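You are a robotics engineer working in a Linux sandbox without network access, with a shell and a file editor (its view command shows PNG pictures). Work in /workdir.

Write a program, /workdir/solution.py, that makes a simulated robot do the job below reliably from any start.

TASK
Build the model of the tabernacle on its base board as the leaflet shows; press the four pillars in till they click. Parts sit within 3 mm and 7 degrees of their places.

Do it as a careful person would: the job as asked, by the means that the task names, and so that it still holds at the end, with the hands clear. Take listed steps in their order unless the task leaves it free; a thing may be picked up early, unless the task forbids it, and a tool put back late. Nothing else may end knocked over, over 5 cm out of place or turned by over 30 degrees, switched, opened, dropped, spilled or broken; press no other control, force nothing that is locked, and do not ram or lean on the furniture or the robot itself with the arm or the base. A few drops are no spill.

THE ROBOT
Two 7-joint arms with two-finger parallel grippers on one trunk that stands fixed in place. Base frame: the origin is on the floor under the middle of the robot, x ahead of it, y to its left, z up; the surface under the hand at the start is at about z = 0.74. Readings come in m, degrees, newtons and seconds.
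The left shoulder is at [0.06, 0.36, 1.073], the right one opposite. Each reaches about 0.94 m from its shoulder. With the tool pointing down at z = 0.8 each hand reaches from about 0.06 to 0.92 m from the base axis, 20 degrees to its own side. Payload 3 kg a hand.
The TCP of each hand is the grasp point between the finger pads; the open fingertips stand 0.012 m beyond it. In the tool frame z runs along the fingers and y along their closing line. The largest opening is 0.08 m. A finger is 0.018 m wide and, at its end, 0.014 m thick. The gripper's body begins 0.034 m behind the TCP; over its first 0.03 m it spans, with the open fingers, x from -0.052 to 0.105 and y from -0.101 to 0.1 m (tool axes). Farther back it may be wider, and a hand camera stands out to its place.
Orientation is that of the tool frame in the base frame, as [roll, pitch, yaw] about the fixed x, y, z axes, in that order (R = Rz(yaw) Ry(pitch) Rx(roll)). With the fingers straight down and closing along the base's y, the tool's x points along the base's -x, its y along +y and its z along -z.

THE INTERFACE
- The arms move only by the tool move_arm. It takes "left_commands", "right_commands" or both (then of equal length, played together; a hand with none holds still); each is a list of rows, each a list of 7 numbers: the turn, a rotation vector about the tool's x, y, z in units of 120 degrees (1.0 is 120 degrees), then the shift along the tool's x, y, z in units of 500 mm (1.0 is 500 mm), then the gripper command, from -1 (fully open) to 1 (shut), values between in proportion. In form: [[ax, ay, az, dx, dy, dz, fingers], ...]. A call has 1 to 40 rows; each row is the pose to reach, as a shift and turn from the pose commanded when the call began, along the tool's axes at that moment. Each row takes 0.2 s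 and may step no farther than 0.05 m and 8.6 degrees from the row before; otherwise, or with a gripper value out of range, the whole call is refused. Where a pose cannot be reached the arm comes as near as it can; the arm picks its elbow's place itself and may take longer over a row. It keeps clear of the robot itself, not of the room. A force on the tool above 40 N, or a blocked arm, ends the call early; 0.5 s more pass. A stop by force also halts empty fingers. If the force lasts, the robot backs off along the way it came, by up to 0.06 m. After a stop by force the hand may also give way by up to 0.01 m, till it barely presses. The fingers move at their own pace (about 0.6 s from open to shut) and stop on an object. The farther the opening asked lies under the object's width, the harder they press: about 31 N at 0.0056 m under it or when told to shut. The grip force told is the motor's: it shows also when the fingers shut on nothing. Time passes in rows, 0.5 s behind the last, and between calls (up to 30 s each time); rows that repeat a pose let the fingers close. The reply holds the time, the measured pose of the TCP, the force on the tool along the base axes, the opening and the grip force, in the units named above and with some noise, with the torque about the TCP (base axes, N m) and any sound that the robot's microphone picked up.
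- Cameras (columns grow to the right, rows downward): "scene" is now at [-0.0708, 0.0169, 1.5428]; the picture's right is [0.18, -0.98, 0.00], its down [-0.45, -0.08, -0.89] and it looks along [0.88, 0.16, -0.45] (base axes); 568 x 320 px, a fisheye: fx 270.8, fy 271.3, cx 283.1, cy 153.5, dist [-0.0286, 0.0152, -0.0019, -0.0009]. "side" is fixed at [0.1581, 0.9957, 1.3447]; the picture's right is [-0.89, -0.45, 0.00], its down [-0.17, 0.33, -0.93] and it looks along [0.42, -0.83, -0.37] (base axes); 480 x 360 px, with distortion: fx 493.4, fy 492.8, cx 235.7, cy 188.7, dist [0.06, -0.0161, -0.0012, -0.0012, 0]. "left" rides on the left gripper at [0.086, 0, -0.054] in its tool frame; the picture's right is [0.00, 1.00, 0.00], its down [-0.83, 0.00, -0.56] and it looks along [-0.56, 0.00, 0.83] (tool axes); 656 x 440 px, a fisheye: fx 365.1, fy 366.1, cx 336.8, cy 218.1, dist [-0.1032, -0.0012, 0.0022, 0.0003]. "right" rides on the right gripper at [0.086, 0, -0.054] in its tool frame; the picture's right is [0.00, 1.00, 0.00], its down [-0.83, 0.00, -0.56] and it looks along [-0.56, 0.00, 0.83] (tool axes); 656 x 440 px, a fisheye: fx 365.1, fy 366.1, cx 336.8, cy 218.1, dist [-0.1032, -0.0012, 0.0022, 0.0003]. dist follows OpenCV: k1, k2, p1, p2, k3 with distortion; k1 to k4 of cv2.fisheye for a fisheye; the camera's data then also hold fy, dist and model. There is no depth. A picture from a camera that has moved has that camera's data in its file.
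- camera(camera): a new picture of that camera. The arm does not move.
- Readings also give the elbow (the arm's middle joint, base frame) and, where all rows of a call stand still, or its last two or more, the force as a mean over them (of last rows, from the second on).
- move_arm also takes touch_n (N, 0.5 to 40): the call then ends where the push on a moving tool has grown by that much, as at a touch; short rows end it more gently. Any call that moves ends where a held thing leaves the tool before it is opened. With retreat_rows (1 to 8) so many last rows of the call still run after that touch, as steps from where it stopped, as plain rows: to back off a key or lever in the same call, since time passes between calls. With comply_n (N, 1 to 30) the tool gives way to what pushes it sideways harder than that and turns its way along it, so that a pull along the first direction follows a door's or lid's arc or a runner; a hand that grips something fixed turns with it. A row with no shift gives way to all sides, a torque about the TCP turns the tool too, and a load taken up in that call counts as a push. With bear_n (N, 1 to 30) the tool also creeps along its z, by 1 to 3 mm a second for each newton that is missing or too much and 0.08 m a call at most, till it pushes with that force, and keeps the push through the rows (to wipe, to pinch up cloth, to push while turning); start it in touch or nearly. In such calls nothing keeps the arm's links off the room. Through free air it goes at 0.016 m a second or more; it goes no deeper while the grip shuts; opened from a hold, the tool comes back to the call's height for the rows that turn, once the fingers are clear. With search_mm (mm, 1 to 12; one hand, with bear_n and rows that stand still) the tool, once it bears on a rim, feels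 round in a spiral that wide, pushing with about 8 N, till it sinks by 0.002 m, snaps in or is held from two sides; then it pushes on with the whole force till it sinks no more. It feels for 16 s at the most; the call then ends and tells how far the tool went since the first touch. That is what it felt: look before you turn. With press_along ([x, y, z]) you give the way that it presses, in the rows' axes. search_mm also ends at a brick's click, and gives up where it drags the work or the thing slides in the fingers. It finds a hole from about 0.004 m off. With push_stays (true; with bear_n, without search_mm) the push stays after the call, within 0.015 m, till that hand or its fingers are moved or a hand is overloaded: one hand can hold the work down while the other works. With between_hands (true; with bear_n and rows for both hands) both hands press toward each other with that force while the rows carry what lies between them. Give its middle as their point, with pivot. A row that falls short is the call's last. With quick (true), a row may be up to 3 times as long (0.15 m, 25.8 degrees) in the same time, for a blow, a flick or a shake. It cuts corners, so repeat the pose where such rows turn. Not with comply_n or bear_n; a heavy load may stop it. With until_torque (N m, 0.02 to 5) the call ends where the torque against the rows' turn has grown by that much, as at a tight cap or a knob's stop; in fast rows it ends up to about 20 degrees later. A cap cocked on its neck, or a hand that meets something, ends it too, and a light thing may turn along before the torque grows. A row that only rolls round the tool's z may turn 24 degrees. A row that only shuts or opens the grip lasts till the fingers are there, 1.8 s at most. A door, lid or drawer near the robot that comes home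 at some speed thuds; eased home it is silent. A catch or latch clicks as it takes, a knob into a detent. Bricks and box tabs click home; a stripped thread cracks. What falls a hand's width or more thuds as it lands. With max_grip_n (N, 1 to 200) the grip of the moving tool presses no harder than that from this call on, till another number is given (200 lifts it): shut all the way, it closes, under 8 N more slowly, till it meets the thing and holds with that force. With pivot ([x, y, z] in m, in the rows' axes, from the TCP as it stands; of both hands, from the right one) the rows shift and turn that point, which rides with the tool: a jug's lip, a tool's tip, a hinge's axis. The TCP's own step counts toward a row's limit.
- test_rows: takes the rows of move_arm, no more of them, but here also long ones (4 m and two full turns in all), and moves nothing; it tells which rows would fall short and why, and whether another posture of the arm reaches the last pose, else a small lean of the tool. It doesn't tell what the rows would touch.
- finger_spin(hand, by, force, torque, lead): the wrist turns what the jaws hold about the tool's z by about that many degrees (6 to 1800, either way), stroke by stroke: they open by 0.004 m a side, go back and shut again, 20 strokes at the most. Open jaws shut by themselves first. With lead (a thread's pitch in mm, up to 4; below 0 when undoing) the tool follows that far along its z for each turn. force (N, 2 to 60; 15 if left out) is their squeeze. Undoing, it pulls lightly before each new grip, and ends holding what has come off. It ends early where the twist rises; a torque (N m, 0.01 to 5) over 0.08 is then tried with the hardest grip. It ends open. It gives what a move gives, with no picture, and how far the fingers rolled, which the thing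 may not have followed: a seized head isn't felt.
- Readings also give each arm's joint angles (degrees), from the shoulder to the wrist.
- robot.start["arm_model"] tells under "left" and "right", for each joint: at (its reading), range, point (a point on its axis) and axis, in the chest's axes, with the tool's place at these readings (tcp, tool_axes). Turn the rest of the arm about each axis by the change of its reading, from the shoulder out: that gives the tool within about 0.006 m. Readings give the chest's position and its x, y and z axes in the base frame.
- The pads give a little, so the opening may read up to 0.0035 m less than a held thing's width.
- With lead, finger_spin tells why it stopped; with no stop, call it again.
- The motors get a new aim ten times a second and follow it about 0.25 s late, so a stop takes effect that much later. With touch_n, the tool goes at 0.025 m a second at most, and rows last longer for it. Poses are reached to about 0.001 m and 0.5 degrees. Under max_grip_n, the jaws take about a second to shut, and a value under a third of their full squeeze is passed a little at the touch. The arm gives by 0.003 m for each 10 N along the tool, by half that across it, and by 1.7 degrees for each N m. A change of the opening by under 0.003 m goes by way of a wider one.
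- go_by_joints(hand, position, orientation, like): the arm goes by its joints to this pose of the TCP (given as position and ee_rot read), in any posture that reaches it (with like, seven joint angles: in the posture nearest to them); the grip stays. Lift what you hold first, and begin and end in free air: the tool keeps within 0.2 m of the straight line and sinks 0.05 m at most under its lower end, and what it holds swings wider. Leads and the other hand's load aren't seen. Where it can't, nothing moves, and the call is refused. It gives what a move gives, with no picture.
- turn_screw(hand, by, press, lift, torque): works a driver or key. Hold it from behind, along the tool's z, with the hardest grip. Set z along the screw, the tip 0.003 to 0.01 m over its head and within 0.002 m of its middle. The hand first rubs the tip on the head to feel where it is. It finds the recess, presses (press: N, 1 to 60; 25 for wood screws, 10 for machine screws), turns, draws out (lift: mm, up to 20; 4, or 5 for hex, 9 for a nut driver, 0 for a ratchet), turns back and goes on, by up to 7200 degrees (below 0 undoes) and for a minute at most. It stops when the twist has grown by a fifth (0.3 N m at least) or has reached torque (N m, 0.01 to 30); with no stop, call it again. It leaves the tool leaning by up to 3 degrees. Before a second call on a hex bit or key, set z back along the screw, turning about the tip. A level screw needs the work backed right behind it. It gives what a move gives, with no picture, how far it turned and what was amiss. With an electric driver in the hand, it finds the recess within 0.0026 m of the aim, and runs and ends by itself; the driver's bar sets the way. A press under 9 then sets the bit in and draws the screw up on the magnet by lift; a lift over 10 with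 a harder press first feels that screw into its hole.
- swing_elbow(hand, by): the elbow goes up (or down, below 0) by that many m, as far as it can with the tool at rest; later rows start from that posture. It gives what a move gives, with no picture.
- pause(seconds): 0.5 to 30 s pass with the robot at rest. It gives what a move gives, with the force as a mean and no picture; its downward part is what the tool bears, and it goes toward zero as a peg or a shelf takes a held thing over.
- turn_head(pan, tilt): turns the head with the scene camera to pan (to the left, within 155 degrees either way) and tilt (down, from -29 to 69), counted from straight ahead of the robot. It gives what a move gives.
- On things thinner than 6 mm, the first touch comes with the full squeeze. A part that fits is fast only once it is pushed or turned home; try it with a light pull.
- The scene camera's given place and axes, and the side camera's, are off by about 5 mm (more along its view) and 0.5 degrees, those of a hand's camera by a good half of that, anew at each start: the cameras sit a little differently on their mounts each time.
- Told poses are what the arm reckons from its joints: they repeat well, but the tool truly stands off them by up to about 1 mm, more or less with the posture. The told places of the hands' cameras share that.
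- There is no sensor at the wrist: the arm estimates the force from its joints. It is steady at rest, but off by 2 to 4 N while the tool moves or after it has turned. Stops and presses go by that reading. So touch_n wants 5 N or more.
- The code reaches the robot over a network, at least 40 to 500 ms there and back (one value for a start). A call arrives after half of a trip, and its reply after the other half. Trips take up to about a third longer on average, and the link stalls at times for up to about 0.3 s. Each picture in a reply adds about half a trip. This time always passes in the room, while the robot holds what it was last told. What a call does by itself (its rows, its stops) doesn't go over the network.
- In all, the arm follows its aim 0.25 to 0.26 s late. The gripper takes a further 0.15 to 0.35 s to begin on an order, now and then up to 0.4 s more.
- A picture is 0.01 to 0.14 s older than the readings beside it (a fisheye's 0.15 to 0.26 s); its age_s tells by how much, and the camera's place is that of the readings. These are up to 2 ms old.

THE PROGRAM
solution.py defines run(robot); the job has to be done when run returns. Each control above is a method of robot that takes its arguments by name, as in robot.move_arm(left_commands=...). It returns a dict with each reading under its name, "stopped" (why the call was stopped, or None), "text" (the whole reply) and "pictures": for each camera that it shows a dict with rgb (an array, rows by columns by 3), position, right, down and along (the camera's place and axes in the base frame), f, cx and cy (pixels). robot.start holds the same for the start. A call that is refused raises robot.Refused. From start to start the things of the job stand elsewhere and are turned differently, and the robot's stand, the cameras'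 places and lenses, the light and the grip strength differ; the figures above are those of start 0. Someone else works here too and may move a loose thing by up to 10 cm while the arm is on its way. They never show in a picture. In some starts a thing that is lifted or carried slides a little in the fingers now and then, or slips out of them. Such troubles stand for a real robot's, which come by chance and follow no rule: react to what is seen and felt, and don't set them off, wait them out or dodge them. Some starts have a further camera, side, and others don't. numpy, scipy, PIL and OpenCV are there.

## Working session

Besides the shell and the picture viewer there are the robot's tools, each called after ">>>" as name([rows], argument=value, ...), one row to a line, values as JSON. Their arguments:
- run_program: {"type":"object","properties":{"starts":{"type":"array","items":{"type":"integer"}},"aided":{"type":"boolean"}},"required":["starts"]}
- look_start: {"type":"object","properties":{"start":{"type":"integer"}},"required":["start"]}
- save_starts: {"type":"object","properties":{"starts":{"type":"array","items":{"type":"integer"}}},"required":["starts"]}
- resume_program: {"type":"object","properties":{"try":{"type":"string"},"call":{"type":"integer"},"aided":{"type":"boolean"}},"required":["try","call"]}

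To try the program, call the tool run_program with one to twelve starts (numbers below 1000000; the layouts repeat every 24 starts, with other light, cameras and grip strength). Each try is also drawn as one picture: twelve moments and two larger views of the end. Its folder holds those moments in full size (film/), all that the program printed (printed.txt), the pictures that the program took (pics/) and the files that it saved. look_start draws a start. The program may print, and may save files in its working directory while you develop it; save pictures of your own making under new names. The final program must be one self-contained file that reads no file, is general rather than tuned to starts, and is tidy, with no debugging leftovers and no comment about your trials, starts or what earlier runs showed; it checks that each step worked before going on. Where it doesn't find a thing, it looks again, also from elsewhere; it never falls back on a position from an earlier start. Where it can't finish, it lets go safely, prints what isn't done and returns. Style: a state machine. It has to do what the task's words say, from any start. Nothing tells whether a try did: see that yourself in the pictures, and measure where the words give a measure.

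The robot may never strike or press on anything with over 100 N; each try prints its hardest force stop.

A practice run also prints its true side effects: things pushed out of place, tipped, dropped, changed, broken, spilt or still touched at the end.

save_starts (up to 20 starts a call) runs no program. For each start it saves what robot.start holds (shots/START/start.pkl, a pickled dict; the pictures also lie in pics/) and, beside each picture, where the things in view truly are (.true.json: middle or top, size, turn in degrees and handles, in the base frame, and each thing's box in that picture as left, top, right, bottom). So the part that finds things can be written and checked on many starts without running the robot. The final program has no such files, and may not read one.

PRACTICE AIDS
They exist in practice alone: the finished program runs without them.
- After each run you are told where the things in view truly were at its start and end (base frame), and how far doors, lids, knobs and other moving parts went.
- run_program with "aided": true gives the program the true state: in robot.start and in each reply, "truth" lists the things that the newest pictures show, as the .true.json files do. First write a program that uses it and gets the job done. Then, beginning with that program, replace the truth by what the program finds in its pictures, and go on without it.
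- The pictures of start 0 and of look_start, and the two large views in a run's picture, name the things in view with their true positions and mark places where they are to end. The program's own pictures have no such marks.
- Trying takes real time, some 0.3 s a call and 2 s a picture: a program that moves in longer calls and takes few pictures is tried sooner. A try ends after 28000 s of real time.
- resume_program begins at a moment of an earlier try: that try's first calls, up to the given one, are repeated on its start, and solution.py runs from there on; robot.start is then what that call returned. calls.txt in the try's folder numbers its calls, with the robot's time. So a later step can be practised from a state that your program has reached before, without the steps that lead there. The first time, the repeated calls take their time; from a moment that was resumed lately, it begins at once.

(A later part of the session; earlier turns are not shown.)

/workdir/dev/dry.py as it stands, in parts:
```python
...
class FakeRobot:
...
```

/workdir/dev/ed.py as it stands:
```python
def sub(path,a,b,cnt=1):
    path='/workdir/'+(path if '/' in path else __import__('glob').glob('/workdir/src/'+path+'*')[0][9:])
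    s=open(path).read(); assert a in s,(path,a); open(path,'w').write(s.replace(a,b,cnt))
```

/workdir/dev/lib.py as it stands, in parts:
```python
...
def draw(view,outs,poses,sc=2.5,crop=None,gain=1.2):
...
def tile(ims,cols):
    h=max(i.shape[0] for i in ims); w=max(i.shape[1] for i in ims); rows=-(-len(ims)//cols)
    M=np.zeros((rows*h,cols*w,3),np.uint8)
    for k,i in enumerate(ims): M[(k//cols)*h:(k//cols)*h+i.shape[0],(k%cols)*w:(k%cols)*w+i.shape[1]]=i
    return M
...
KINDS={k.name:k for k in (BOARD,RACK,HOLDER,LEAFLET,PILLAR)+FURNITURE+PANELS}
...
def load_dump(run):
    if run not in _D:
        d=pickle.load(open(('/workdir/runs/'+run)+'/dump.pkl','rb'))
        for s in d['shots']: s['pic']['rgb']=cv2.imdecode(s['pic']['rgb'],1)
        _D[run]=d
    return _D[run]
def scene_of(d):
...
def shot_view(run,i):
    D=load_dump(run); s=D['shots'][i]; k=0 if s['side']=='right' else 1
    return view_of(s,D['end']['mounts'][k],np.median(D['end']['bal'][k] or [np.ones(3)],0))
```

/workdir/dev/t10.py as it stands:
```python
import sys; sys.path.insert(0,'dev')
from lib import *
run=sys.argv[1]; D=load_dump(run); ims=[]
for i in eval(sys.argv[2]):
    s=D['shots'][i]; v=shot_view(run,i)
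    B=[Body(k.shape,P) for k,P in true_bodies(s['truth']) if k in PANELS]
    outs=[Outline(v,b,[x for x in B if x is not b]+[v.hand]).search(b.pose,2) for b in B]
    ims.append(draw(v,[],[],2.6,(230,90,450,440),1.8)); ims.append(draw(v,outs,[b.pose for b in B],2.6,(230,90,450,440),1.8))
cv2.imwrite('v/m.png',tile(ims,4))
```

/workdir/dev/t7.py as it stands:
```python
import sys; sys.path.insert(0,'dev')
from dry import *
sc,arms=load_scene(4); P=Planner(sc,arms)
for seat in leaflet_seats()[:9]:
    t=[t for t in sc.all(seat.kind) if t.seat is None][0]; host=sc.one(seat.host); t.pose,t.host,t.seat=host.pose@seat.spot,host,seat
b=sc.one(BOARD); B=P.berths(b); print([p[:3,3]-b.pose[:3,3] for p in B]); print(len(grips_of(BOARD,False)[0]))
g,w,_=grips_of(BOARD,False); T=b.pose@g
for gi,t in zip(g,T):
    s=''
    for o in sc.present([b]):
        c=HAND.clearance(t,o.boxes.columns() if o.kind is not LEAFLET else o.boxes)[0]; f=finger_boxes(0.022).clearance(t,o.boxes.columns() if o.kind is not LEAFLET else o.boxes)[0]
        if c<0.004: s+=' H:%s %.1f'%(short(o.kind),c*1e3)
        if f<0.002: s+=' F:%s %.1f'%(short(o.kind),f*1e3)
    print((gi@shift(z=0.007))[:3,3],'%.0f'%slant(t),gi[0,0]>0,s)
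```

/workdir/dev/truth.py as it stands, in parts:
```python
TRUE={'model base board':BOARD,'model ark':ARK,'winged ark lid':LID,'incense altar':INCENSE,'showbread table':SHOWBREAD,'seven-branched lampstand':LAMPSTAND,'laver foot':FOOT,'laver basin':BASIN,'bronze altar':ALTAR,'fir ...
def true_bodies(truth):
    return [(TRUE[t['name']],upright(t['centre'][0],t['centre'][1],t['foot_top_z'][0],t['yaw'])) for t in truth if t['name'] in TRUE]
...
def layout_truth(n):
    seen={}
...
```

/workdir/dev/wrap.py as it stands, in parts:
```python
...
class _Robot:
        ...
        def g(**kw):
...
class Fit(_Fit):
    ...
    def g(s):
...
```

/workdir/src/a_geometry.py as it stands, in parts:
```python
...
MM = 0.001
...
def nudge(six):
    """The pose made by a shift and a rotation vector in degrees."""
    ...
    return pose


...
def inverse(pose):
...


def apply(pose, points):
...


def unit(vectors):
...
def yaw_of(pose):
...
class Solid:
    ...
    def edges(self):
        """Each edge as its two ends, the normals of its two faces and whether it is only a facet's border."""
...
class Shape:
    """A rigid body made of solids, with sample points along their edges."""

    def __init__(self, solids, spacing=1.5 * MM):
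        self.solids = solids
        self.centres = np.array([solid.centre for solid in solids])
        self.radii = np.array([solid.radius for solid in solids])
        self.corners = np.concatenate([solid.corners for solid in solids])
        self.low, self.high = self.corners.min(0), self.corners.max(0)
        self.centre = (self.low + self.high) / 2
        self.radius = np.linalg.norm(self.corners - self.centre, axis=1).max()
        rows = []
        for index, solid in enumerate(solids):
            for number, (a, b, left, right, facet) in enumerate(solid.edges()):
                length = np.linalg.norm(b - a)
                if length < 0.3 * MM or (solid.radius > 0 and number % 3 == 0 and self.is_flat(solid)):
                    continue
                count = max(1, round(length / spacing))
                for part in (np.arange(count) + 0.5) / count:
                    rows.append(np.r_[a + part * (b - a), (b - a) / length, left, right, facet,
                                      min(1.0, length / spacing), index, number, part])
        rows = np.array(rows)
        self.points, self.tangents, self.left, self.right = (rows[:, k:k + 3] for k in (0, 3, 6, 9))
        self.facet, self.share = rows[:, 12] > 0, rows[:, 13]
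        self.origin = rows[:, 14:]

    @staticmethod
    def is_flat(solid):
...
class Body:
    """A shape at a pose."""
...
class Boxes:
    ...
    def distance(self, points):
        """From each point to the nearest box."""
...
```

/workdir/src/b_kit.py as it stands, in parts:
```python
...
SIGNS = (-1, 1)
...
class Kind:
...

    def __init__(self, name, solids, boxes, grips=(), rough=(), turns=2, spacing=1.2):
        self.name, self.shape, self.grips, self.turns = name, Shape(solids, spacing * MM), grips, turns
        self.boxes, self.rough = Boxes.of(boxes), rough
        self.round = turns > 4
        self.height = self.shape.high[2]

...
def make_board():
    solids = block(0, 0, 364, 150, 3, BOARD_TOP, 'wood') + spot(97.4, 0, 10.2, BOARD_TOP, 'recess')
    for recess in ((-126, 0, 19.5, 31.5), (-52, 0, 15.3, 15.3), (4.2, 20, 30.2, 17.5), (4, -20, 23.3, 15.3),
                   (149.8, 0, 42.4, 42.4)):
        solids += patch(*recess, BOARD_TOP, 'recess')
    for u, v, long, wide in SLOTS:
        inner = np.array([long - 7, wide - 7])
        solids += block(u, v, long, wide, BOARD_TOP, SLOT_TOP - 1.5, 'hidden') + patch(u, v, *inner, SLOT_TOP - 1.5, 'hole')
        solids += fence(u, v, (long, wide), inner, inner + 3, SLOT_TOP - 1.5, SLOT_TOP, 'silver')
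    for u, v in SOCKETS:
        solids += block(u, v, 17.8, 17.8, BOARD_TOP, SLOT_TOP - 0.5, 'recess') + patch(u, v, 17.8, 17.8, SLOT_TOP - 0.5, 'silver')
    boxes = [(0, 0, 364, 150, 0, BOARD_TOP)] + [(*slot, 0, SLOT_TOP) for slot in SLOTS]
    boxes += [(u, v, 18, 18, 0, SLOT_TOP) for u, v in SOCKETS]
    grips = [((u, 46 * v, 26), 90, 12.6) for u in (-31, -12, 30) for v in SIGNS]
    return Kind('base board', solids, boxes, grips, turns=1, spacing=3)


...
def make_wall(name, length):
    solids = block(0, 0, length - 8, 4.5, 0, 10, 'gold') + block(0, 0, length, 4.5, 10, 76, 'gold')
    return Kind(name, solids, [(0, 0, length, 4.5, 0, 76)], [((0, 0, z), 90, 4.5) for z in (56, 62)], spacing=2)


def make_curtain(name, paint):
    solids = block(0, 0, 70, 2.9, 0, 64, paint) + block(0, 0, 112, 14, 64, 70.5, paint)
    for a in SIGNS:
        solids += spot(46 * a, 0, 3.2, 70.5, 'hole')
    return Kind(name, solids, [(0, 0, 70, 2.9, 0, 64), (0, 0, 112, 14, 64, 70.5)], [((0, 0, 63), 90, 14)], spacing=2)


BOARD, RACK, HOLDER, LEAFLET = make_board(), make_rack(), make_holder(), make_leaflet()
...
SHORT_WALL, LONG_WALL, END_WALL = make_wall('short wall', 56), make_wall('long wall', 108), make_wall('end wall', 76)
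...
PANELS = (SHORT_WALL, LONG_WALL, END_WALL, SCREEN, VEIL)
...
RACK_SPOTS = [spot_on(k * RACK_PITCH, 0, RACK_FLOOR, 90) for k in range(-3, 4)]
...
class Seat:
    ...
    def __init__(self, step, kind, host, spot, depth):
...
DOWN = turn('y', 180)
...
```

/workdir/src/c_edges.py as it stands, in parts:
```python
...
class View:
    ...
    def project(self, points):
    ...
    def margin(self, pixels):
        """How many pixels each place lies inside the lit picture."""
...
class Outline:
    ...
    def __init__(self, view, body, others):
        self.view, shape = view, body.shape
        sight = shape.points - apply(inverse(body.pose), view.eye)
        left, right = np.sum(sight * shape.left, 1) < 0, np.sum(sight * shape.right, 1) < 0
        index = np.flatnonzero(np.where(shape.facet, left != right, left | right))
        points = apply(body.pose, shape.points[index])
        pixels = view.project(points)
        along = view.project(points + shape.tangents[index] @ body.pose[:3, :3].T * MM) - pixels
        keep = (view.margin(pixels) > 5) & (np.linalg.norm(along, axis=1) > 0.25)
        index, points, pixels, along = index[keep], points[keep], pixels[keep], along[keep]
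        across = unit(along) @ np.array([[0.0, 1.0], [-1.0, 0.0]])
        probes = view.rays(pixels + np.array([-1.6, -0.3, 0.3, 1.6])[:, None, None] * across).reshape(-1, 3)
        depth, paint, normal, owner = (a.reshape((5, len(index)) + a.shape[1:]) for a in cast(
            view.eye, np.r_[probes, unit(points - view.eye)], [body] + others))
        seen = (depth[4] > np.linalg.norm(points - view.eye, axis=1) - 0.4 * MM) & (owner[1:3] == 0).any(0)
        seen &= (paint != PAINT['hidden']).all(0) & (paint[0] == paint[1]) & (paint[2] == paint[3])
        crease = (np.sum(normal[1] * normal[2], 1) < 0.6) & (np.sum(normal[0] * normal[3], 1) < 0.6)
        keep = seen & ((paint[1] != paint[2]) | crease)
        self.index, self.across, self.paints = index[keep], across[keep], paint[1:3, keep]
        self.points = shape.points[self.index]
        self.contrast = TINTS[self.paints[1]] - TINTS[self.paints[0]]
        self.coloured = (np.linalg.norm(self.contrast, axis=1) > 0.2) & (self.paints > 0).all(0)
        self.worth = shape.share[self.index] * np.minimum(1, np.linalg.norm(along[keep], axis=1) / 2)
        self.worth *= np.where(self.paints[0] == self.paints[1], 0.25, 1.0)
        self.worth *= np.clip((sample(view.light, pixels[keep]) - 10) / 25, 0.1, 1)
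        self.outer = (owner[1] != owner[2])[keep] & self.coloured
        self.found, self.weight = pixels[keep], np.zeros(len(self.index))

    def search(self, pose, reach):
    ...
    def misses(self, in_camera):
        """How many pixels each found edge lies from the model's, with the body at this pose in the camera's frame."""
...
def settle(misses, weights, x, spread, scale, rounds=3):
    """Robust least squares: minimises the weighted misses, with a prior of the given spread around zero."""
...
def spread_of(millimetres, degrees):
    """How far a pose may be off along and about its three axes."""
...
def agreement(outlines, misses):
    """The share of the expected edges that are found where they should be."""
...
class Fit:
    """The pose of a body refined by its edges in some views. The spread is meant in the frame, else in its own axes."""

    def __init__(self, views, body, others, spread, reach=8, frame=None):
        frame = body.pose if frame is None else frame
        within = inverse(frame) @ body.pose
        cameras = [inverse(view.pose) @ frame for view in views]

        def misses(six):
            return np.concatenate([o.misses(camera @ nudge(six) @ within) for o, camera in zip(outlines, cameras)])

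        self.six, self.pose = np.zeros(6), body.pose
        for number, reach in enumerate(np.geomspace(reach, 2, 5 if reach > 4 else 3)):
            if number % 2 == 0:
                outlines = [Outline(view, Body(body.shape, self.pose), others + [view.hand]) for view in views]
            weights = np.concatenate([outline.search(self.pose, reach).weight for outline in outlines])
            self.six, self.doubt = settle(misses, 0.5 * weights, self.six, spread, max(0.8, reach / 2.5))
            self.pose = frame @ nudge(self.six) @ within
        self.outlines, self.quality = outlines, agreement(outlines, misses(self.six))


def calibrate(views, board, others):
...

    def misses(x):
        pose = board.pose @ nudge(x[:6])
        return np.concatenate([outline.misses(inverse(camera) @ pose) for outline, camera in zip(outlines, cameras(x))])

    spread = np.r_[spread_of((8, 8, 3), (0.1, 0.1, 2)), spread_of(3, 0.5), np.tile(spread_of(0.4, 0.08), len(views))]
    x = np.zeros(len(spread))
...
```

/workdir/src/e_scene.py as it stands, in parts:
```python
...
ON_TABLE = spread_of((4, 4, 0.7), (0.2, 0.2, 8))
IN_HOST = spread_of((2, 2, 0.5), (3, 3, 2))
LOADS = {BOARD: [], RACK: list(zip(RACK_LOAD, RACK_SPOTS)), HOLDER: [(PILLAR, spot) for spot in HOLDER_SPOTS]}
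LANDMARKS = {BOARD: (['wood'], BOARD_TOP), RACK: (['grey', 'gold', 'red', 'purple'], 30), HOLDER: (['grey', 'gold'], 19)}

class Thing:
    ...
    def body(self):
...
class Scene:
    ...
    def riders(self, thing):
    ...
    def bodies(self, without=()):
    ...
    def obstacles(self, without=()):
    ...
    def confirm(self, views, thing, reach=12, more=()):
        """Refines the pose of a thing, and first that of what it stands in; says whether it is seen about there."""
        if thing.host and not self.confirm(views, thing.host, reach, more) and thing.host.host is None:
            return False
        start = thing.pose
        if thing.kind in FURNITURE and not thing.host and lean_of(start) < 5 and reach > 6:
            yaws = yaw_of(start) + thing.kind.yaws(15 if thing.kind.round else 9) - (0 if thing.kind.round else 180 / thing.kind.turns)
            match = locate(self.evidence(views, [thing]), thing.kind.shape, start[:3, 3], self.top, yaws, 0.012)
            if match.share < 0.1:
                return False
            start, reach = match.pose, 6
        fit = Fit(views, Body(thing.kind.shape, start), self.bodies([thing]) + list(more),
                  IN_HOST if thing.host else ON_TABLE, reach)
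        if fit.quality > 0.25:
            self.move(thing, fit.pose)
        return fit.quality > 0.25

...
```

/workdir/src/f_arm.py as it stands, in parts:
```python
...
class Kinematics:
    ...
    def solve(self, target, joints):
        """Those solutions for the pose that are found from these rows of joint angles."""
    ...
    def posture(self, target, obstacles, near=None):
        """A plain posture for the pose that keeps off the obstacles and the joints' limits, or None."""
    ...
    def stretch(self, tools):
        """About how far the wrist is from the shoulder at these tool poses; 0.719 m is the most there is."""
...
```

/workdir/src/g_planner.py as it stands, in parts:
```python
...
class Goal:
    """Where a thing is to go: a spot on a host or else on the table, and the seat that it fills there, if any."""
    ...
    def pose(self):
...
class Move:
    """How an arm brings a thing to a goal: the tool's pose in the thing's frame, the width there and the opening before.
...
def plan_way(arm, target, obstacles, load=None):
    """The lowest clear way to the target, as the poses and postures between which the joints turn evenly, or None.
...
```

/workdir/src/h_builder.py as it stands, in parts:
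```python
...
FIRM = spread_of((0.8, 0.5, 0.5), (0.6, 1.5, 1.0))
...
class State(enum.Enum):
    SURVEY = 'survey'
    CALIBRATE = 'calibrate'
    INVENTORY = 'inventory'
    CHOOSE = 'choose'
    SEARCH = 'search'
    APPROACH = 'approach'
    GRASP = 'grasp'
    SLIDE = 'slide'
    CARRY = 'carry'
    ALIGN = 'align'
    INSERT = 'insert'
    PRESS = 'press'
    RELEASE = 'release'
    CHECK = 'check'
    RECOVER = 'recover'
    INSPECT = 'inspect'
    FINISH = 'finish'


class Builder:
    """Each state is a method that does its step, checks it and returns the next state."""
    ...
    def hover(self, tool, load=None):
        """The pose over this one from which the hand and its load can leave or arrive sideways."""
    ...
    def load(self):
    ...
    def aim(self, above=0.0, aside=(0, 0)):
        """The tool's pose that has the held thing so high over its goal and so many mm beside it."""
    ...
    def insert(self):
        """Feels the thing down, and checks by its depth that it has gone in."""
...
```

View /workdir/v/m.png

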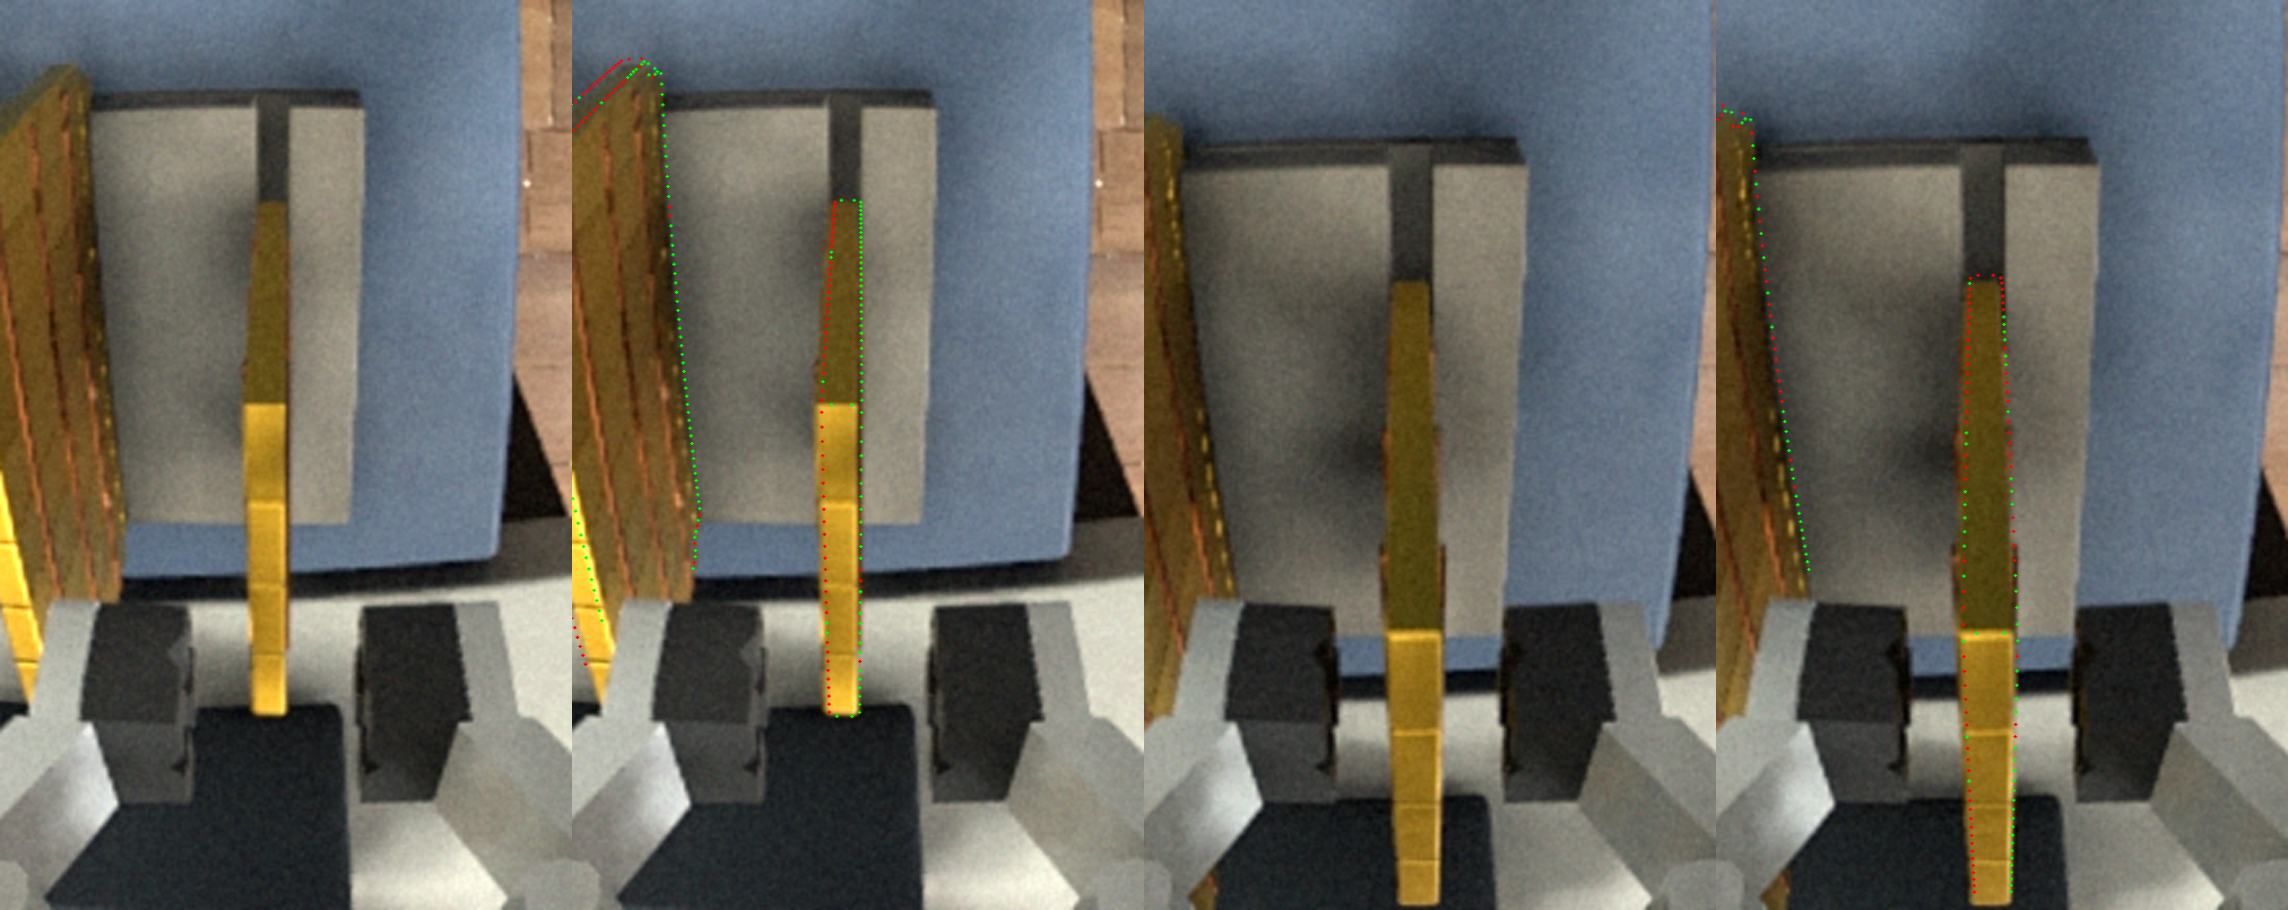

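```bash
cd /workdir && export OMP_NUM_THREADS=1 OPENBLAS_NUM_THREADS=1 && python3 dev/t7.py | cut -c1-150; for r in 1 2 15; do python3 dev/lg.py 018_start$r | tail -3 | cut -c1-300; done
```

```text
[array([-0.042,  0.   ,  0.   ])]
60
[-0.031 -0.046  0.026] 0 False  H:lamp 2.9
[-0.031 -0.046  0.026] 0 True  H:lamp 2.9
[-0.031 -0.046  0.026] 5 False  H:lamp 0.7 F:lamp 1.1
[-0.031 -0.046  0.026] 5 True  H:lamp 0.7 F:lamp 1.1
[-0.031 -0.046  0.026] 10 False  H:lamp -1.9 F:lamp -2.3
[-0.031 -0.046  0.026] 10 True  H:lamp -1.9 F:lamp -2.3
[-0.031 -0.046  0.026] 10 False  F:ince 0.5
[-0.031 -0.046  0.026] 10 True  F:ince 0.5
[-0.031 -0.046  0.026] 5 False  F:ince 0.5
[-0.031 -0.046  0.026] 5 True  F:ince 0.5
[-0.031  0.046  0.026] 0 False  H:leaf -12.8 H:lamp 2.9
[-0.031  0.046  0.026] 0 True  H:leaf -12.8 H:lamp 2.9
[-0.031  0.046  0.026] 5 False  H:leaf -13.9 H:lamp 0.7
[-0.031  0.046  0.026] 5 True  H:leaf -13.9 H:lamp 0.7
[-0.031  0.046  0.026] 10 False  H:leaf -15.1 H:lamp -1.9
[-0.031  0.046  0.026] 10 True  H:leaf -15.1 H:lamp -1.9
[-0.031  0.046  0.026] 10 False  H:leaf -12.5 F:ince 0.5
[-0.031  0.046  0.026] 10 True  H:leaf -12.5 F:ince 0.5
[-0.031  0.046  0.026] 5 False  H:leaf -11.9 F:ince 0.5
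[-0.031  0.046  0.026] 5 True  H:leaf -11.9 F:ince 0.5
[-0.012 -0.046  0.026] 0 False  H:lamp 2.9 F:lamp -11.1
[-0.012 -0.046  0.026] 0 True  H:lamp 2.9 F:lamp -11.1
[-0.012 -0.046  0.026] 5 False  H:lamp 0.7 F:lamp -11.1
[-0.012 -0.046  0.026] 5 True  H:lamp 0.7 F:lamp -11.1
[-0.012 -0.046  0.026] 10 False  H:lamp -1.8 F:lamp -11.1
[-0.012 -0.046  0.026] 10 True  H:lamp -1.8 F:lamp -11.1
[-0.012 -0.046  0.026] 10 False  H:lamp 2.8 F:lamp -10.6
[-0.012 -0.046  0.026] 10 True  H:lamp 2.8 F:lamp -10.6
[-0.012 -0.046  0.026] 5 False  H:lamp 2.7 F:lamp -11.1
[-0.012 -0.046  0.026] 5 True  H:lamp 2.7 F:lamp -11.1
[-0.012  0.046  0.026] 0 False  H:leaf -13.6 H:lamp 2.9 F:show -7.9
[-0.012  0.046  0.026] 0 True  H:leaf -13.6 H:lamp 2.9 F:show -7.9
[-0.012  0.046  0.026] 5 False  H:leaf -14.7 H:lamp 0.7 F:show -8.5
[-0.012  0.046  0.026] 5 True  H:leaf -14.7 H:lamp 0.7 F:show -8.5
[-0.012  0.046  0.026] 10 False  H:leaf -15.9 H:lamp -1.8 F:show -8.5
[-0.012  0.046  0.026] 10 True  H:leaf -15.9 H:lamp -1.8 F:show -8.5
[-0.012  0.046  0.026] 10 False  H:leaf -13.3 H:lamp 2.8 F:show -8.5
[-0.012  0.046  0.026] 10 True  H:leaf -13.3 H:lamp 2.8 F:show -8.5
[-0.012  0.046  0.026] 5 False  H:leaf -12.7 H:lamp 2.7 F:show -8.3
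[-0.012  0.046  0.026] 5 True  H:leaf -12.7 H:lamp 2.7 F:show -8.3
[ 0.03  -0.046  0.026] 0 False  H:lamp 2.9 F:lamp -4.6
[ 0.03  -0.046  0.026] 0 True  H:lamp 2.9 F:lamp -4.6
[ 0.03  -0.046  0.026] 5 False  H:lamp 3.7 F:lamp -2.6
[ 0.03  -0.046  0.026] 5 True  H:lamp 3.7 F:lamp -2.6
[ 0.03  -0.046  0.026] 10 False  F:lamp -1.6
[ 0.03  -0.046  0.026] 10 True  F:lamp -1.6
[ 0.03  -0.046  0.026] 10 False  H:lamp -1.9 F:lamp -11.1
[ 0.03  -0.046  0.026] 10 True  H:lamp -1.9 F:lamp -11.1
[ 0.03  -0.046  0.026] 5 False  H:lamp 0.7 F:lamp -7.9
[ 0.03  -0.046  0.026] 5 True  H:lamp 0.7 F:lamp -7.9
[0.03  0.046 0.026] 0 False  H:leaf -15.4 H:lamp 2.9 F:show 1.7
[0.03  0.046 0.026] 0 True  H:leaf -15.4 H:lamp 2.9 F:show 1.7
[0.03  0.046 0.026] 5 False  H:leaf -16.5 H:lamp 3.7 F:show 1.4
[0.03  0.046 0.026] 5 True  H:leaf -16.5 H:lamp 3.7 F:show 1.4
[0.03  0.046 0.026] 10 False  H:leaf -17.7 F:show 1.0
[0.03  0.046 0.026] 10 True  H:leaf -17.7 F:show 1.0
[0.03  0.046 0.026] 10 False  H:leaf -15.1 H:lamp -1.9 F:show -0.4
[0.03  0.046 0.026] 10 True  H:leaf -15.1 H:lamp -1.9 F:show -0.4
[0.03  0.046 0.026] 5 False  H:leaf -14.5 H:lamp 0.7 F:show 0.7
[0.03  0.046 0.026] 5 True  H:leaf -14.5 H:lamp 0.7 F:show 0.7
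392 right ark lid ASIDE cost 6.8 slant 5 [0.3 0.6 0.6]
416 right ark lid seat cost 0.2 slant 5 [1. -0.1 -0.3]
455 right pillar seat cost 0.2 slant 10 !!SETBACK a move ended early: no clear way to the goal RECOVER469
427 right pillar seat cost 0.7 slant 15 [-0.1 -0.2 5.4] <call 460 touch heard: snap> [-0.1 0.2 -1.9]
466 right pillar seat cost 0.2 slant 10 <call 498 heard: snap> [0 -0.3 -2.5]
502 right pillar seat cost 0.0 slant 0 !!SETBACK a move ended early: no clear way to the goal RECOVER513
459 right pillar seat cost 0.0 slant 0 <call 490 heard: snap> [1.7 -0.4 -1.5]
495 right pillar seat cost 0.0 slant 0 <call 525 touch heard: snap> [0.3 0.8 -0.2]
531 right pillar seat cost 0.0 slant 0 !!SETBACK a move ended early: no clear way to the goal RECOVER547
```

```bash
cd /workdir && export OMP_NUM_THREADS=1 OPENBLAS_NUM_THREADS=1 && cat > dev/t11.py <<'E'
import sys; sys.path.insert(0,'dev')
from dry import *
for run,n in (('018_start1',1),('018_start2',2),('018_start15',15)):
    D=load_dump(run); st=D['end']; sc=scene_of(st); r=FakeRobot(n); b=Builder(r); b.scene=sc
    m=st['move']; arm=b.right if m['side']=='right' else b.left; th=sc.things[m['thing']]
    ck=D['ckpt'][max(D['ckpt'])]; P0=ck['things'][m['thing']][1]
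    b.move=Move(arm,th,Goal(m['goal']),m['grip'],0.014,0.036,0); b.held=st['held']; arm.gap=0.013; arm.opening=0
    obs=sc.obstacles(); A=b.hover(P0@m['grip'],b.load()); B=b.hover(b.aim(),b.load())
    arm.pose=A; arm.joints=arm.kinematics.posture(A,obs)
    print(run,A[:3,3],B[:3,3],'aim',b.aim()[:3,3],'yaw',yaw_of(A@DOWN),yaw_of(B@DOWN),'stretch',arm.kinematics.stretch(np.array([A,B,b.aim()])),np.degrees(arm.joints).round(), arm.kinematics.posture(B,obs,arm.joints))
    print(plan_way(arm,B,obs,b.load()) is not None, len(arm.kinematics.solve(B,arm.kinematics.SEEDS)))
E
python3 dev/t11.py
```

```text
018_start1 [ 0.581 -0.349  0.843] [ 0.799 -0.077  0.855] aim [ 0.799 -0.077  0.83 ] yaw -134.95520734900862 -150.06820611757834 stretch [0.41  0.671 0.672] [ 22.  18. -19. 136.  35.  22. 108.] [ 0.358  0.952  0.005  1.208  0.032  0.814 -3.323]
False 18
018_start2 [ 0.674 -0.44   0.843] [ 0.75  -0.117  0.855] aim [ 0.75  -0.117  0.83 ] yaw -101.23752918815593 -118.57991119575915 stretch [0.532 0.644 0.645] [ -8.  30.   1. 112.  -1.  38.  94.] [ 0.935  1.065 -0.879  1.347  0.846  1.12   2.017]
False 2
018_start15 [ 0.725 -0.418  0.843] [ 0.713 -0.226  0.854] aim [ 0.713 -0.226  0.829] yaw -135.89597104433 -134.84732453570112 stretch [0.581 0.578 0.579] [ 35.  50. -47.  97.  45.  54. 106.] [-0.11   0.663  0.35   1.739 -0.297  0.789 -3.547]
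False 6
```

```bash
cd /workdir && export OMP_NUM_THREADS=1 OPENBLAS_NUM_THREADS=1 && cat > dev/p1.py <<'E'
import sys; sys.path.insert(0,'dev')
from ed import sub
sub('a','''    def __init__(self, solids, spacing=1.5 * MM):''','''    def __init__(self, solids, spacing=1.5 * MM, least=1):''')
sub('a','''    """A rigid body made of solids, with sample points along their edges."""''','''    """A rigid body made of solids, with at least so many sample points along each of their edges."""''')
sub('a','''                count = max(1, round(length / spacing))''','''                count = max(1 if solid.rounded else least, round(length / spacing))''')
sub('a','''                    rows.append(np.r_[a + part * (b - a), (b - a) / length, left, right, facet,
                                      min(1.0, length / spacing), index, number, part])''','''                    rows.append(np.r_[a + part * (b - a), (b - a) / length, left, right, facet, min(1.0, length / spacing)])''')
sub('a','''        self.origin = rows[:, 14:]
''','')
sub('a','''        for index, solid in enumerate(solids):
            for number''','''        for solid in solids:
            for number''')
sub('a','''if length < 0.3 * MM or (solid.radius > 0 and number % 3 == 0 and self.is_flat(solid)):''','''if length < 0.3 * MM or (number % 3 == 0 and self.is_flat(solid)):''')
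sub('b','''    def __init__(self, name, solids, boxes, grips=(), rough=(), turns=2, spacing=1.2):
        self.name, self.shape, self.grips, self.turns = name, Shape(solids, spacing * MM), grips, turns''','''    def __init__(self, name, solids, boxes, grips=(), rough=(), turns=2, spacing=1.2, least=1):
        self.name, self.shape, self.grips, self.turns = name, Shape(solids, spacing * MM, least), grips, turns''')
sub('b','''[((0, 0, z), 90, 4.5) for z in (56, 62)], spacing=2)''','''[((0, 0, z), 90, 4.5) for z in (56, 62)], spacing=2, least=10)''')
sub('b','''[((0, 0, 63), 90, 14)], spacing=2)''','''[((0, 0, 63), 90, 14)], spacing=2, least=6)''')
sub('b','((u, 46 * v, 26), 90, 12.6) for u in (-31, -12, 30) for v in SIGNS','((u, 46 * v, 28), 90, 12.6) for u in (-31, -12, 30) for v in SIGNS')
sub('c','''        self.found, self.weight = pixels[keep], np.zeros(len(self.index))
''','''        outward = (owner[1] == 0)[keep].astype(float) - (owner[2] == 0)[keep]
        self.swelling = outward[:, None] * np.c_[np.ones(len(outward)), view.focal[0] / np.linalg.norm(points[keep] - view.eye, axis=1)]
        self.found, self.weight = pixels[keep], np.zeros(len(self.index))
''')
sub('c','''    """The pose of a body refined by its edges in some views. The spread is meant in the frame, else in its own axes."""
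''','''    """The pose of a body refined by its edges in some views. The spread is meant in the frame, else in its own axes.

    The outline may swell or shrink a little, in pixels and in size, so that this isn't taken for a change in distance.
    """

    SWELL = (0.3, 0.12 * MM)
''')
sub('c','''        def misses(six):
            return np.concatenate([o.misses(camera @ nudge(six) @ within) for o, camera in zip(outlines, cameras)])

        self.six, self.pose = np.zeros(6), body.pose''','''        def misses(x):
            return np.concatenate([outline.misses(camera @ nudge(x[:6]) @ within) + outline.swelling @ x[6:]
                                   for outline, camera in zip(outlines, cameras)])

        x, self.pose = np.zeros(8), body.pose''')
sub('c','''            self.six, self.doubt = settle(misses, 0.5 * weights, self.six, spread, max(0.8, reach / 2.5))
            self.pose = frame @ nudge(self.six) @ within
        self.outlines, self.quality = outlines, agreement(outlines, misses(self.six))''','''            x, self.doubt = settle(misses, 0.5 * weights, x, np.r_[spread, self.SWELL], max(0.8, reach / 2.5))
            self.pose = frame @ nudge(x[:6]) @ within
        self.six, self.outlines, self.quality = x, outlines, agreement(outlines, misses(x))''')
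E
python3 dev/p1.py && cat > dev/t12.py <<'E'
# in-hand fit vs truth
import sys; sys.path.insert(0,'dev')
from lib import *
from collections import defaultdict
def true_centre(s,th,P):
    c=[t for t in s['truth'] or [] if TRUE.get(t['name']) is th.kind]
    return min(c,key=lambda t:np.linalg.norm(np.array(t['centre'])-P[:3,3])) if c else None
R=defaultdict(list)
for run in sys.argv[1:]:
    D=load_dump(run)
    for i,s in enumerate(D['shots']):
        if s['tag']!='carry': continue
        st=s['state']; sc=scene_of(st); th=sc.things[st['move']['thing']]; v=shot_view(run,i); P=v.tool@inverse(st['move']['grip'])
        t=true_centre(s,th,P)
        if t is None: continue
        row=[]
        def err(Q): return v.tool[:3,:3].T@(apply(Q,th.kind.shape.centre)-t['centre'])*1e3
        row+=list(err(P))
        for sw in ((1e-3,1e-6),(0.3,0.12e-3)):
            Fit.SWELL=sw; f=Fit([v],Body(th.kind.shape,P),sc.bodies(),FIRM,5,v.tool); row+=list(err(f.pose))
        row+=[f.six[6],f.six[7]*1e3,f.quality,t['tilt']]
        R[th.kind.name].append(row)
np.set_printoptions(precision=1)
for k,r in R.items():
    r=np.array(r); print('%-16s'%k,len(r),'med',np.median(r,0),'\n',' '*17,'sd ',r.std(0))
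E
python3 dev/t12.py 018_start{1,2,4,11,12,15} 017_start{4,12}
```

```text
bronze altar     8 med [-0.7 -0.1 -0.9 -0.7  0.3 -0.8 -0.7  0.3 -0.8 -0.  -0.   0.8  0. ] 
                   sd  [0.6 0.6 0.5 0.7 0.7 0.5 0.7 0.7 0.5 0.  0.  0.  0.3]
laver foot       7 med [-0.6  0.1 -0.2 -0.4 -0.   0.  -0.5 -0.   0.   0.   0.   0.9  0. ] 
                   sd  [0.8 0.3 0.4 0.5 0.5 0.3 0.5 0.5 0.3 0.  0.  0.  0. ]
showbread table  8 med [-1.  -0.2  0.1 -0.6 -0.   0.  -0.8 -0.1  0.1 -0.  -0.   0.7  0. ] 
                   sd  [0.6 0.5 0.4 0.7 0.8 0.1 0.7 0.8 0.2 0.1 0.  0.1 0.3]
incense altar    8 med [-1.  -0.1 -0.1 -1.  -0.2 -0.2 -1.  -0.2 -0.1  0.   0.   0.9  0. ] 
                   sd  [0.7 0.6 0.3 0.7 1.  0.2 0.7 1.  0.2 0.  0.  0.  0.5]
ark              8 med [-0.4  0.  -0.6 -0.4  0.1 -0.5 -0.4  0.1 -0.5 -0.1 -0.   0.7  0. ] 
                   sd  [1.1 0.6 0.8 1.  0.7 1.  1.  0.7 0.9 0.1 0.1 0.  0.3]
lampstand        8 med [-0.8 -0.1 -0.  -0.8  0.2  0.  -0.7  0.2 -0.  -0.  -0.   0.9  0. ] 
                   sd  [0.8 0.4 0.3 0.9 0.5 0.3 0.9 0.5 0.2 0.  0.  0.  0.3]
fire grate       7 med [-0.1  0.2 -0.8 -0.1  0.2 -0.5 -0.   0.2 -0.6 -0.  -0.   0.8  0. ] 
                   sd  [0.6 0.4 0.6 0.4 0.4 0.3 0.4 0.4 0.4 0.  0.  0.1 0.5]
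laver basin      6 med [-1.3 -0.2 -0.3 -0.9 -0.2 -0.3 -0.9 -0.1 -0.3  0.1  0.   0.7  0. ] 
                   sd  [0.3 0.3 0.5 0.3 0.2 0.3 0.3 0.3 0.4 0.1 0.  0.1 0.4]
ark lid          6 med [-1.   0.  -0.9 -0.9  0.4 -0.9 -0.9  0.4 -0.9 -0.  -0.   0.7  0. ] 
                   sd  [0.7 0.3 0.5 0.8 0.6 0.4 0.8 0.6 0.4 0.  0.  0.  0.5]
short wall       2 med [ 4.3 -0.1 -2.   4.7  0.5 -2.1  4.6  0.5 -2.1  0.   0.   0.7  3.5] 
                   sd  [0.2 0.2 1.1 1.  0.3 1.1 1.  0.3 1.  0.  0.  0.  1.5]
```

```bash
cd /workdir && export OMP_NUM_THREADS=1 OPENBLAS_NUM_THREADS=1 && cat > dev/p2.py <<'E'
import sys; sys.path.insert(0,'dev')
from ed import sub
sub('e','''IN_HOST = spread_of((2, 2, 0.5), (3, 3, 2))
''','''IN_HOST = spread_of((2, 2, 0.5), (3, 3, 2))
IN_RACK = spread_of((3, 0.7, 0.2), (3, 0.1, 0.7))
''')
sub('e','''        fit = Fit(views, Body(thing.kind.shape, start), self.bodies([thing]) + list(more),
                  IN_HOST if thing.host else ON_TABLE, reach)''','''        spread = ON_TABLE if not thing.host else IN_RACK if thing.host.kind is RACK else IN_HOST
        fit = Fit(views, Body(thing.kind.shape, start), self.bodies([thing]) + list(more), spread, reach)''')
E
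python3 dev/p2.py; cat > dev/t13.py <<'E'
import sys; sys.path.insert(0,'dev')
from lib import *
np.set_printoptions(precision=1)
for run in sys.argv[1:]:
    D=load_dump(run); sc=None
    for i,s in enumerate(D['shots']):
        st=s['state']
        if not st['move'] or s['tag'] not in ('approach','grasp','slide'): continue
        k=st['move']['thing']
        if KINDS[st['things'][k][0]] not in PANELS: continue
        sc=scene_of(st); th=sc.things[k]; v=shot_view(run,i); th.pose=th.host.pose@RACK_SPOTS[sc.riders(th.host).index(th)-1]
        t=min([t for t in s['truth'] if TRUE.get(t['name']) is th.kind],key=lambda t:np.linalg.norm(np.array(t['centre'])-th.pose[:3,3]))
        e=lambda P: P[:3,:3].T@(apply(P,th.kind.shape.centre)-t['centre'])*1e3
        e0=e(th.pose); sc.confirm([v],th.host,12); e1=e(th.pose); f=Fit([v],th.body,sc.bodies([th]),IN_RACK,12); g=Fit([v],th.body,sc.bodies([th]),IN_HOST,12)
        print(run,i,s['tag'],e0,e1,e(f.pose),f.six[3:6],'%.2f %.2f q%.2f'%(f.six[6],f.six[7]*1e3,f.quality),'free',e(g.pose),g.six[3:6])
E
python3 dev/t13.py 018_start4 018_start12
```

```text
018_start4 93 approach [-1.1  1.   1.2] [-1.7  1.4  1.1] [-1.6  1.5  1.1] [ 0.1 -0.   0.4] 0.12 0.05 q0.75 free [-1.8  1.6  1.1] [ 0.2 -0.7  0.5]
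018_start4 94 grasp [-1.6  1.4  1.1] [-1.8  1.5  1.1] [-0.5  1.2  1.1] [-0.4 -0.  -0.1] 0.21 0.13 q0.73 free [-3.9  1.2  0.7] [-0.5  0.5 -0.2]
018_start4 95 slide [-1.9  0.8  1. ] [-1.7  1.1  0.8] [-1.2  0.8  0.8] [-0.2  0.   0.1] 0.11 0.06 q0.76 free [-3.3  0.9  0.6] [-0.1  0.2  0.1]
018_start4 96 approach [-1.6  1.1  0.7] [ 0.3 -0.5  0.6] [ 0.2 -0.1  0.6] [0.7 0.  0. ] 0.10 0.03 q0.71 free [-0.7 -0.1  0.5] [ 0.8 -2.7  0.2]
018_start4 97 grasp [ 0.3 -0.5  0.6] [ 0.5 -0.4  0.6] [ 1.  -0.4  0.6] [-0.1 -0.   0.3] 0.21 0.12 q0.78 free [-0.2 -0.4  0.7] [-0.1 -0.8  0.3]
018_start12 89 approach [-0.3 -1.5 -0.4] [ 0.8 -1.2  0. ] [ 0.6 -1.3 -0. ] [-0.1 -0.   0.1] 0.17 0.11 q0.81 free [ 0.8 -1.4 -0.2] [-0.2 -0.1  0.1]
018_start12 90 grasp [ 0.7 -1.2  0.1] [ 0.7 -1.5  0.7] [-1.5 -1.3  0.7] [-0.2  0.  -0. ] 0.17 0.09 q0.81 free [-1.  -1.3  0.5] [-0.2  0.1 -0. ]
018_start12 91 slide [0.5 0.2 1. ] [ 1.  -1.5  1.2] [ 0.7 -1.5  1.2] [-0.4  0.   0.2] 0.05 0.04 q0.74 free [ 0.3 -1.5  0.9] [-0.2 -0.1  0.5]
018_start12 92 approach [ 0.9 -1.5  1.3] [ 0.8 -1.6  1.5] [ 2.6 -1.7  1.5] [-0.2  0.  -0. ] 0.08 0.05 q0.81 free [ 2.1 -1.7  1.3] [-0.2 -0.5 -0.1]
018_start12 93 grasp [ 0.8 -1.5  1.5] [ 1.4 -1.3  1.7] [ 5.5 -1.5  1.7] [-0.  0. -0.] 0.04 0.03 q0.61 free [ 2.8 -1.5  1.7] [-0.1  1.3  0.1]
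```

```bash
cd /workdir && export OMP_NUM_THREADS=1 OPENBLAS_NUM_THREADS=1 && python3 dev/t10.py 018_start12 "92,93"; grep calibrate runs/018*/log.txt | grep -v CALI | sed 's/.*log.txt://' | awk '{print $(NF-2)}' | tr '\n' ' '
```

```text
740.9 740.4 740.4 740.7 741.7 740.4 737.0 740.1 738.8 740.1 740.8 740.2 
```

View /workdir/v/m.png

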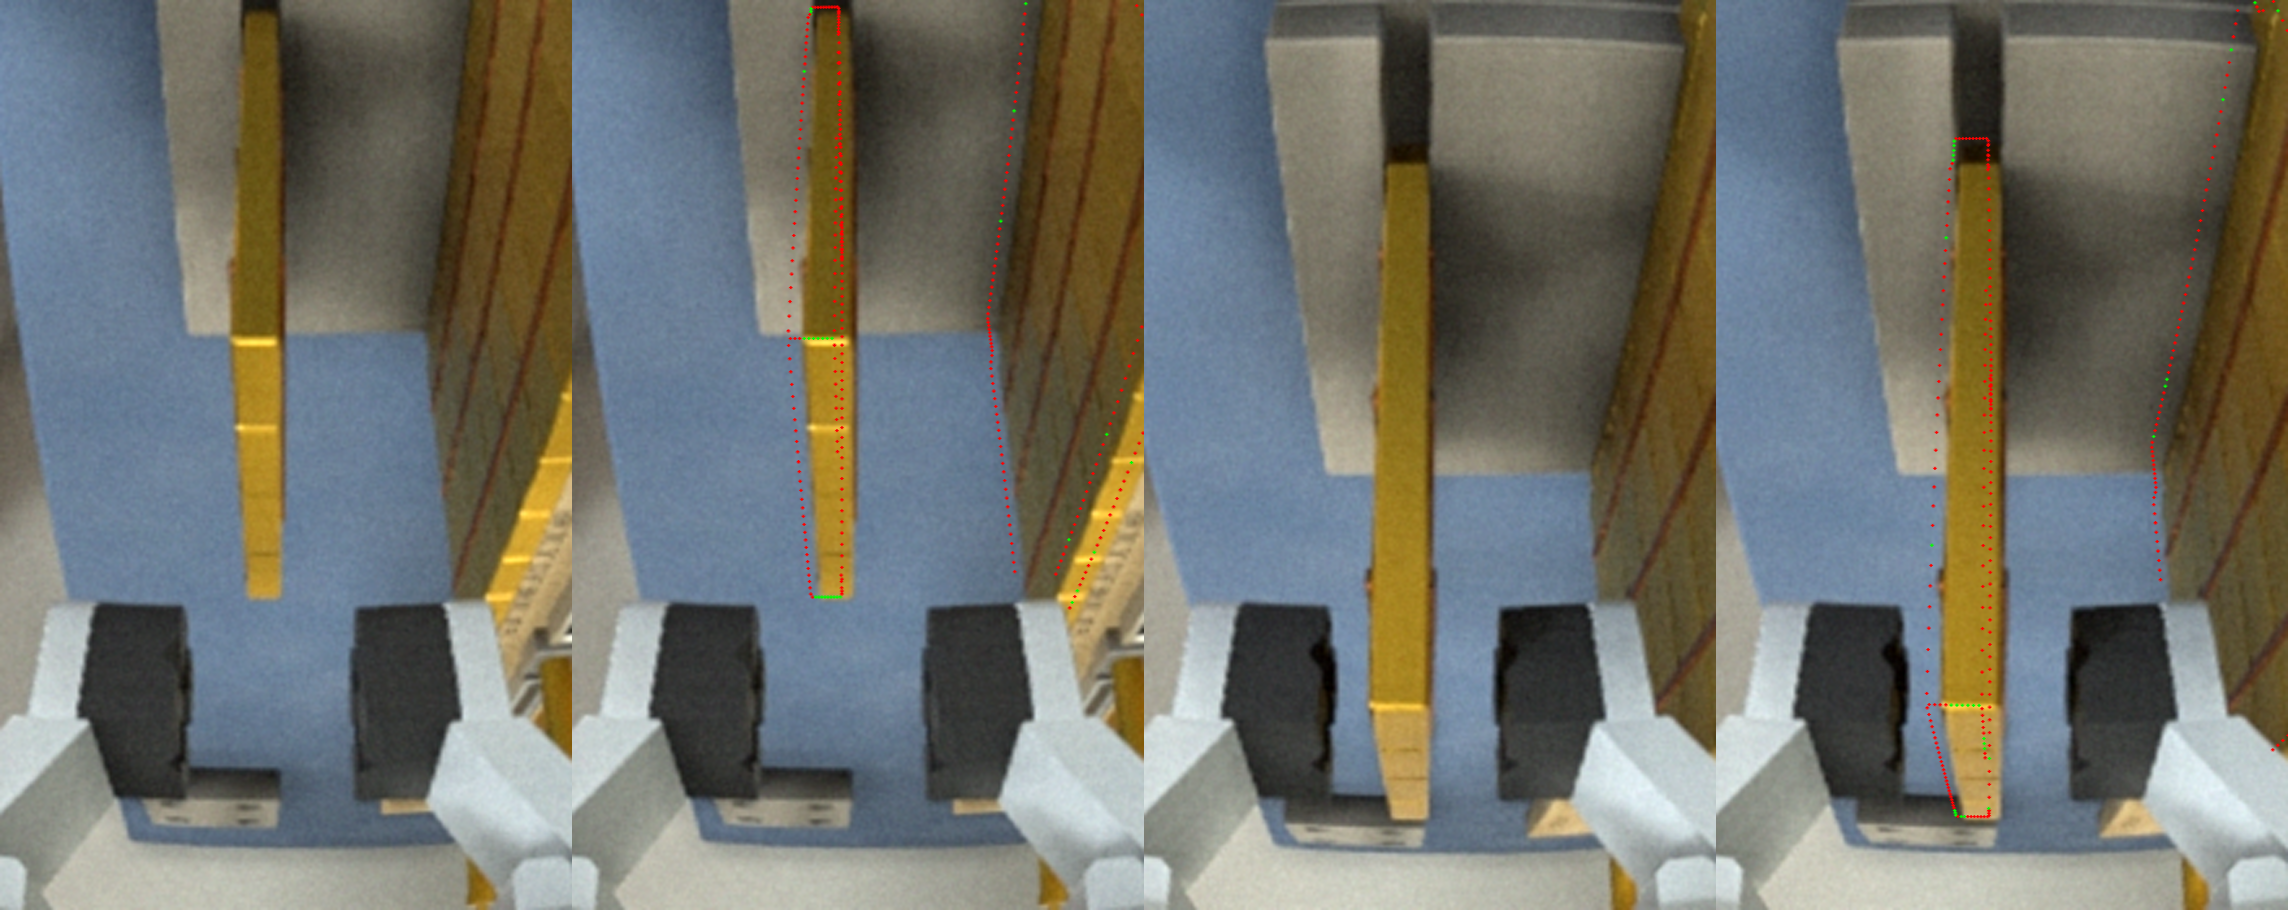

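```bash
cd /workdir && export OMP_NUM_THREADS=1 OPENBLAS_NUM_THREADS=1 && cat > dev/t14.py <<'E'
# find pictures that show a panel's lower part best
import sys; sys.path.insert(0,'dev')
from lib import *
C=[]
for run in sys.argv[1:]:
    D=load_dump(run)
    for i,s in enumerate(D['shots']):
        P=[(k,P) for k,P in true_bodies(s['truth'] or []) if k is SHORT_WALL]
        if not P: continue
        k,P=min(P,key=lambda x:x[1][0,3]); eye=np.array(s['pic']['position']); d=eye-apply(P,[0,0,0.01])
        C.append((abs(unit(d)@P[:3,1])/np.linalg.norm(d)*(d[0]<0),run,i,P))
C.sort(key=lambda c:-c[0]); ims=[]
for sc,run,i,P in C:
    v=shot_view(run,i); c=v.project(apply(P,[0,0,0.03]))
    if v.margin(c)<40: continue
    x,y=c.astype(int); ims.append(draw(v,[],[],3,(x-90,y-90,x+90,y+90),1.6))
    if len(ims)==6: break
cv2.imwrite('v/m.png',tile(ims,3))
E
python3 dev/t14.py 018_start{1,2,4,11,12,15}
```

```text
(no output)
```

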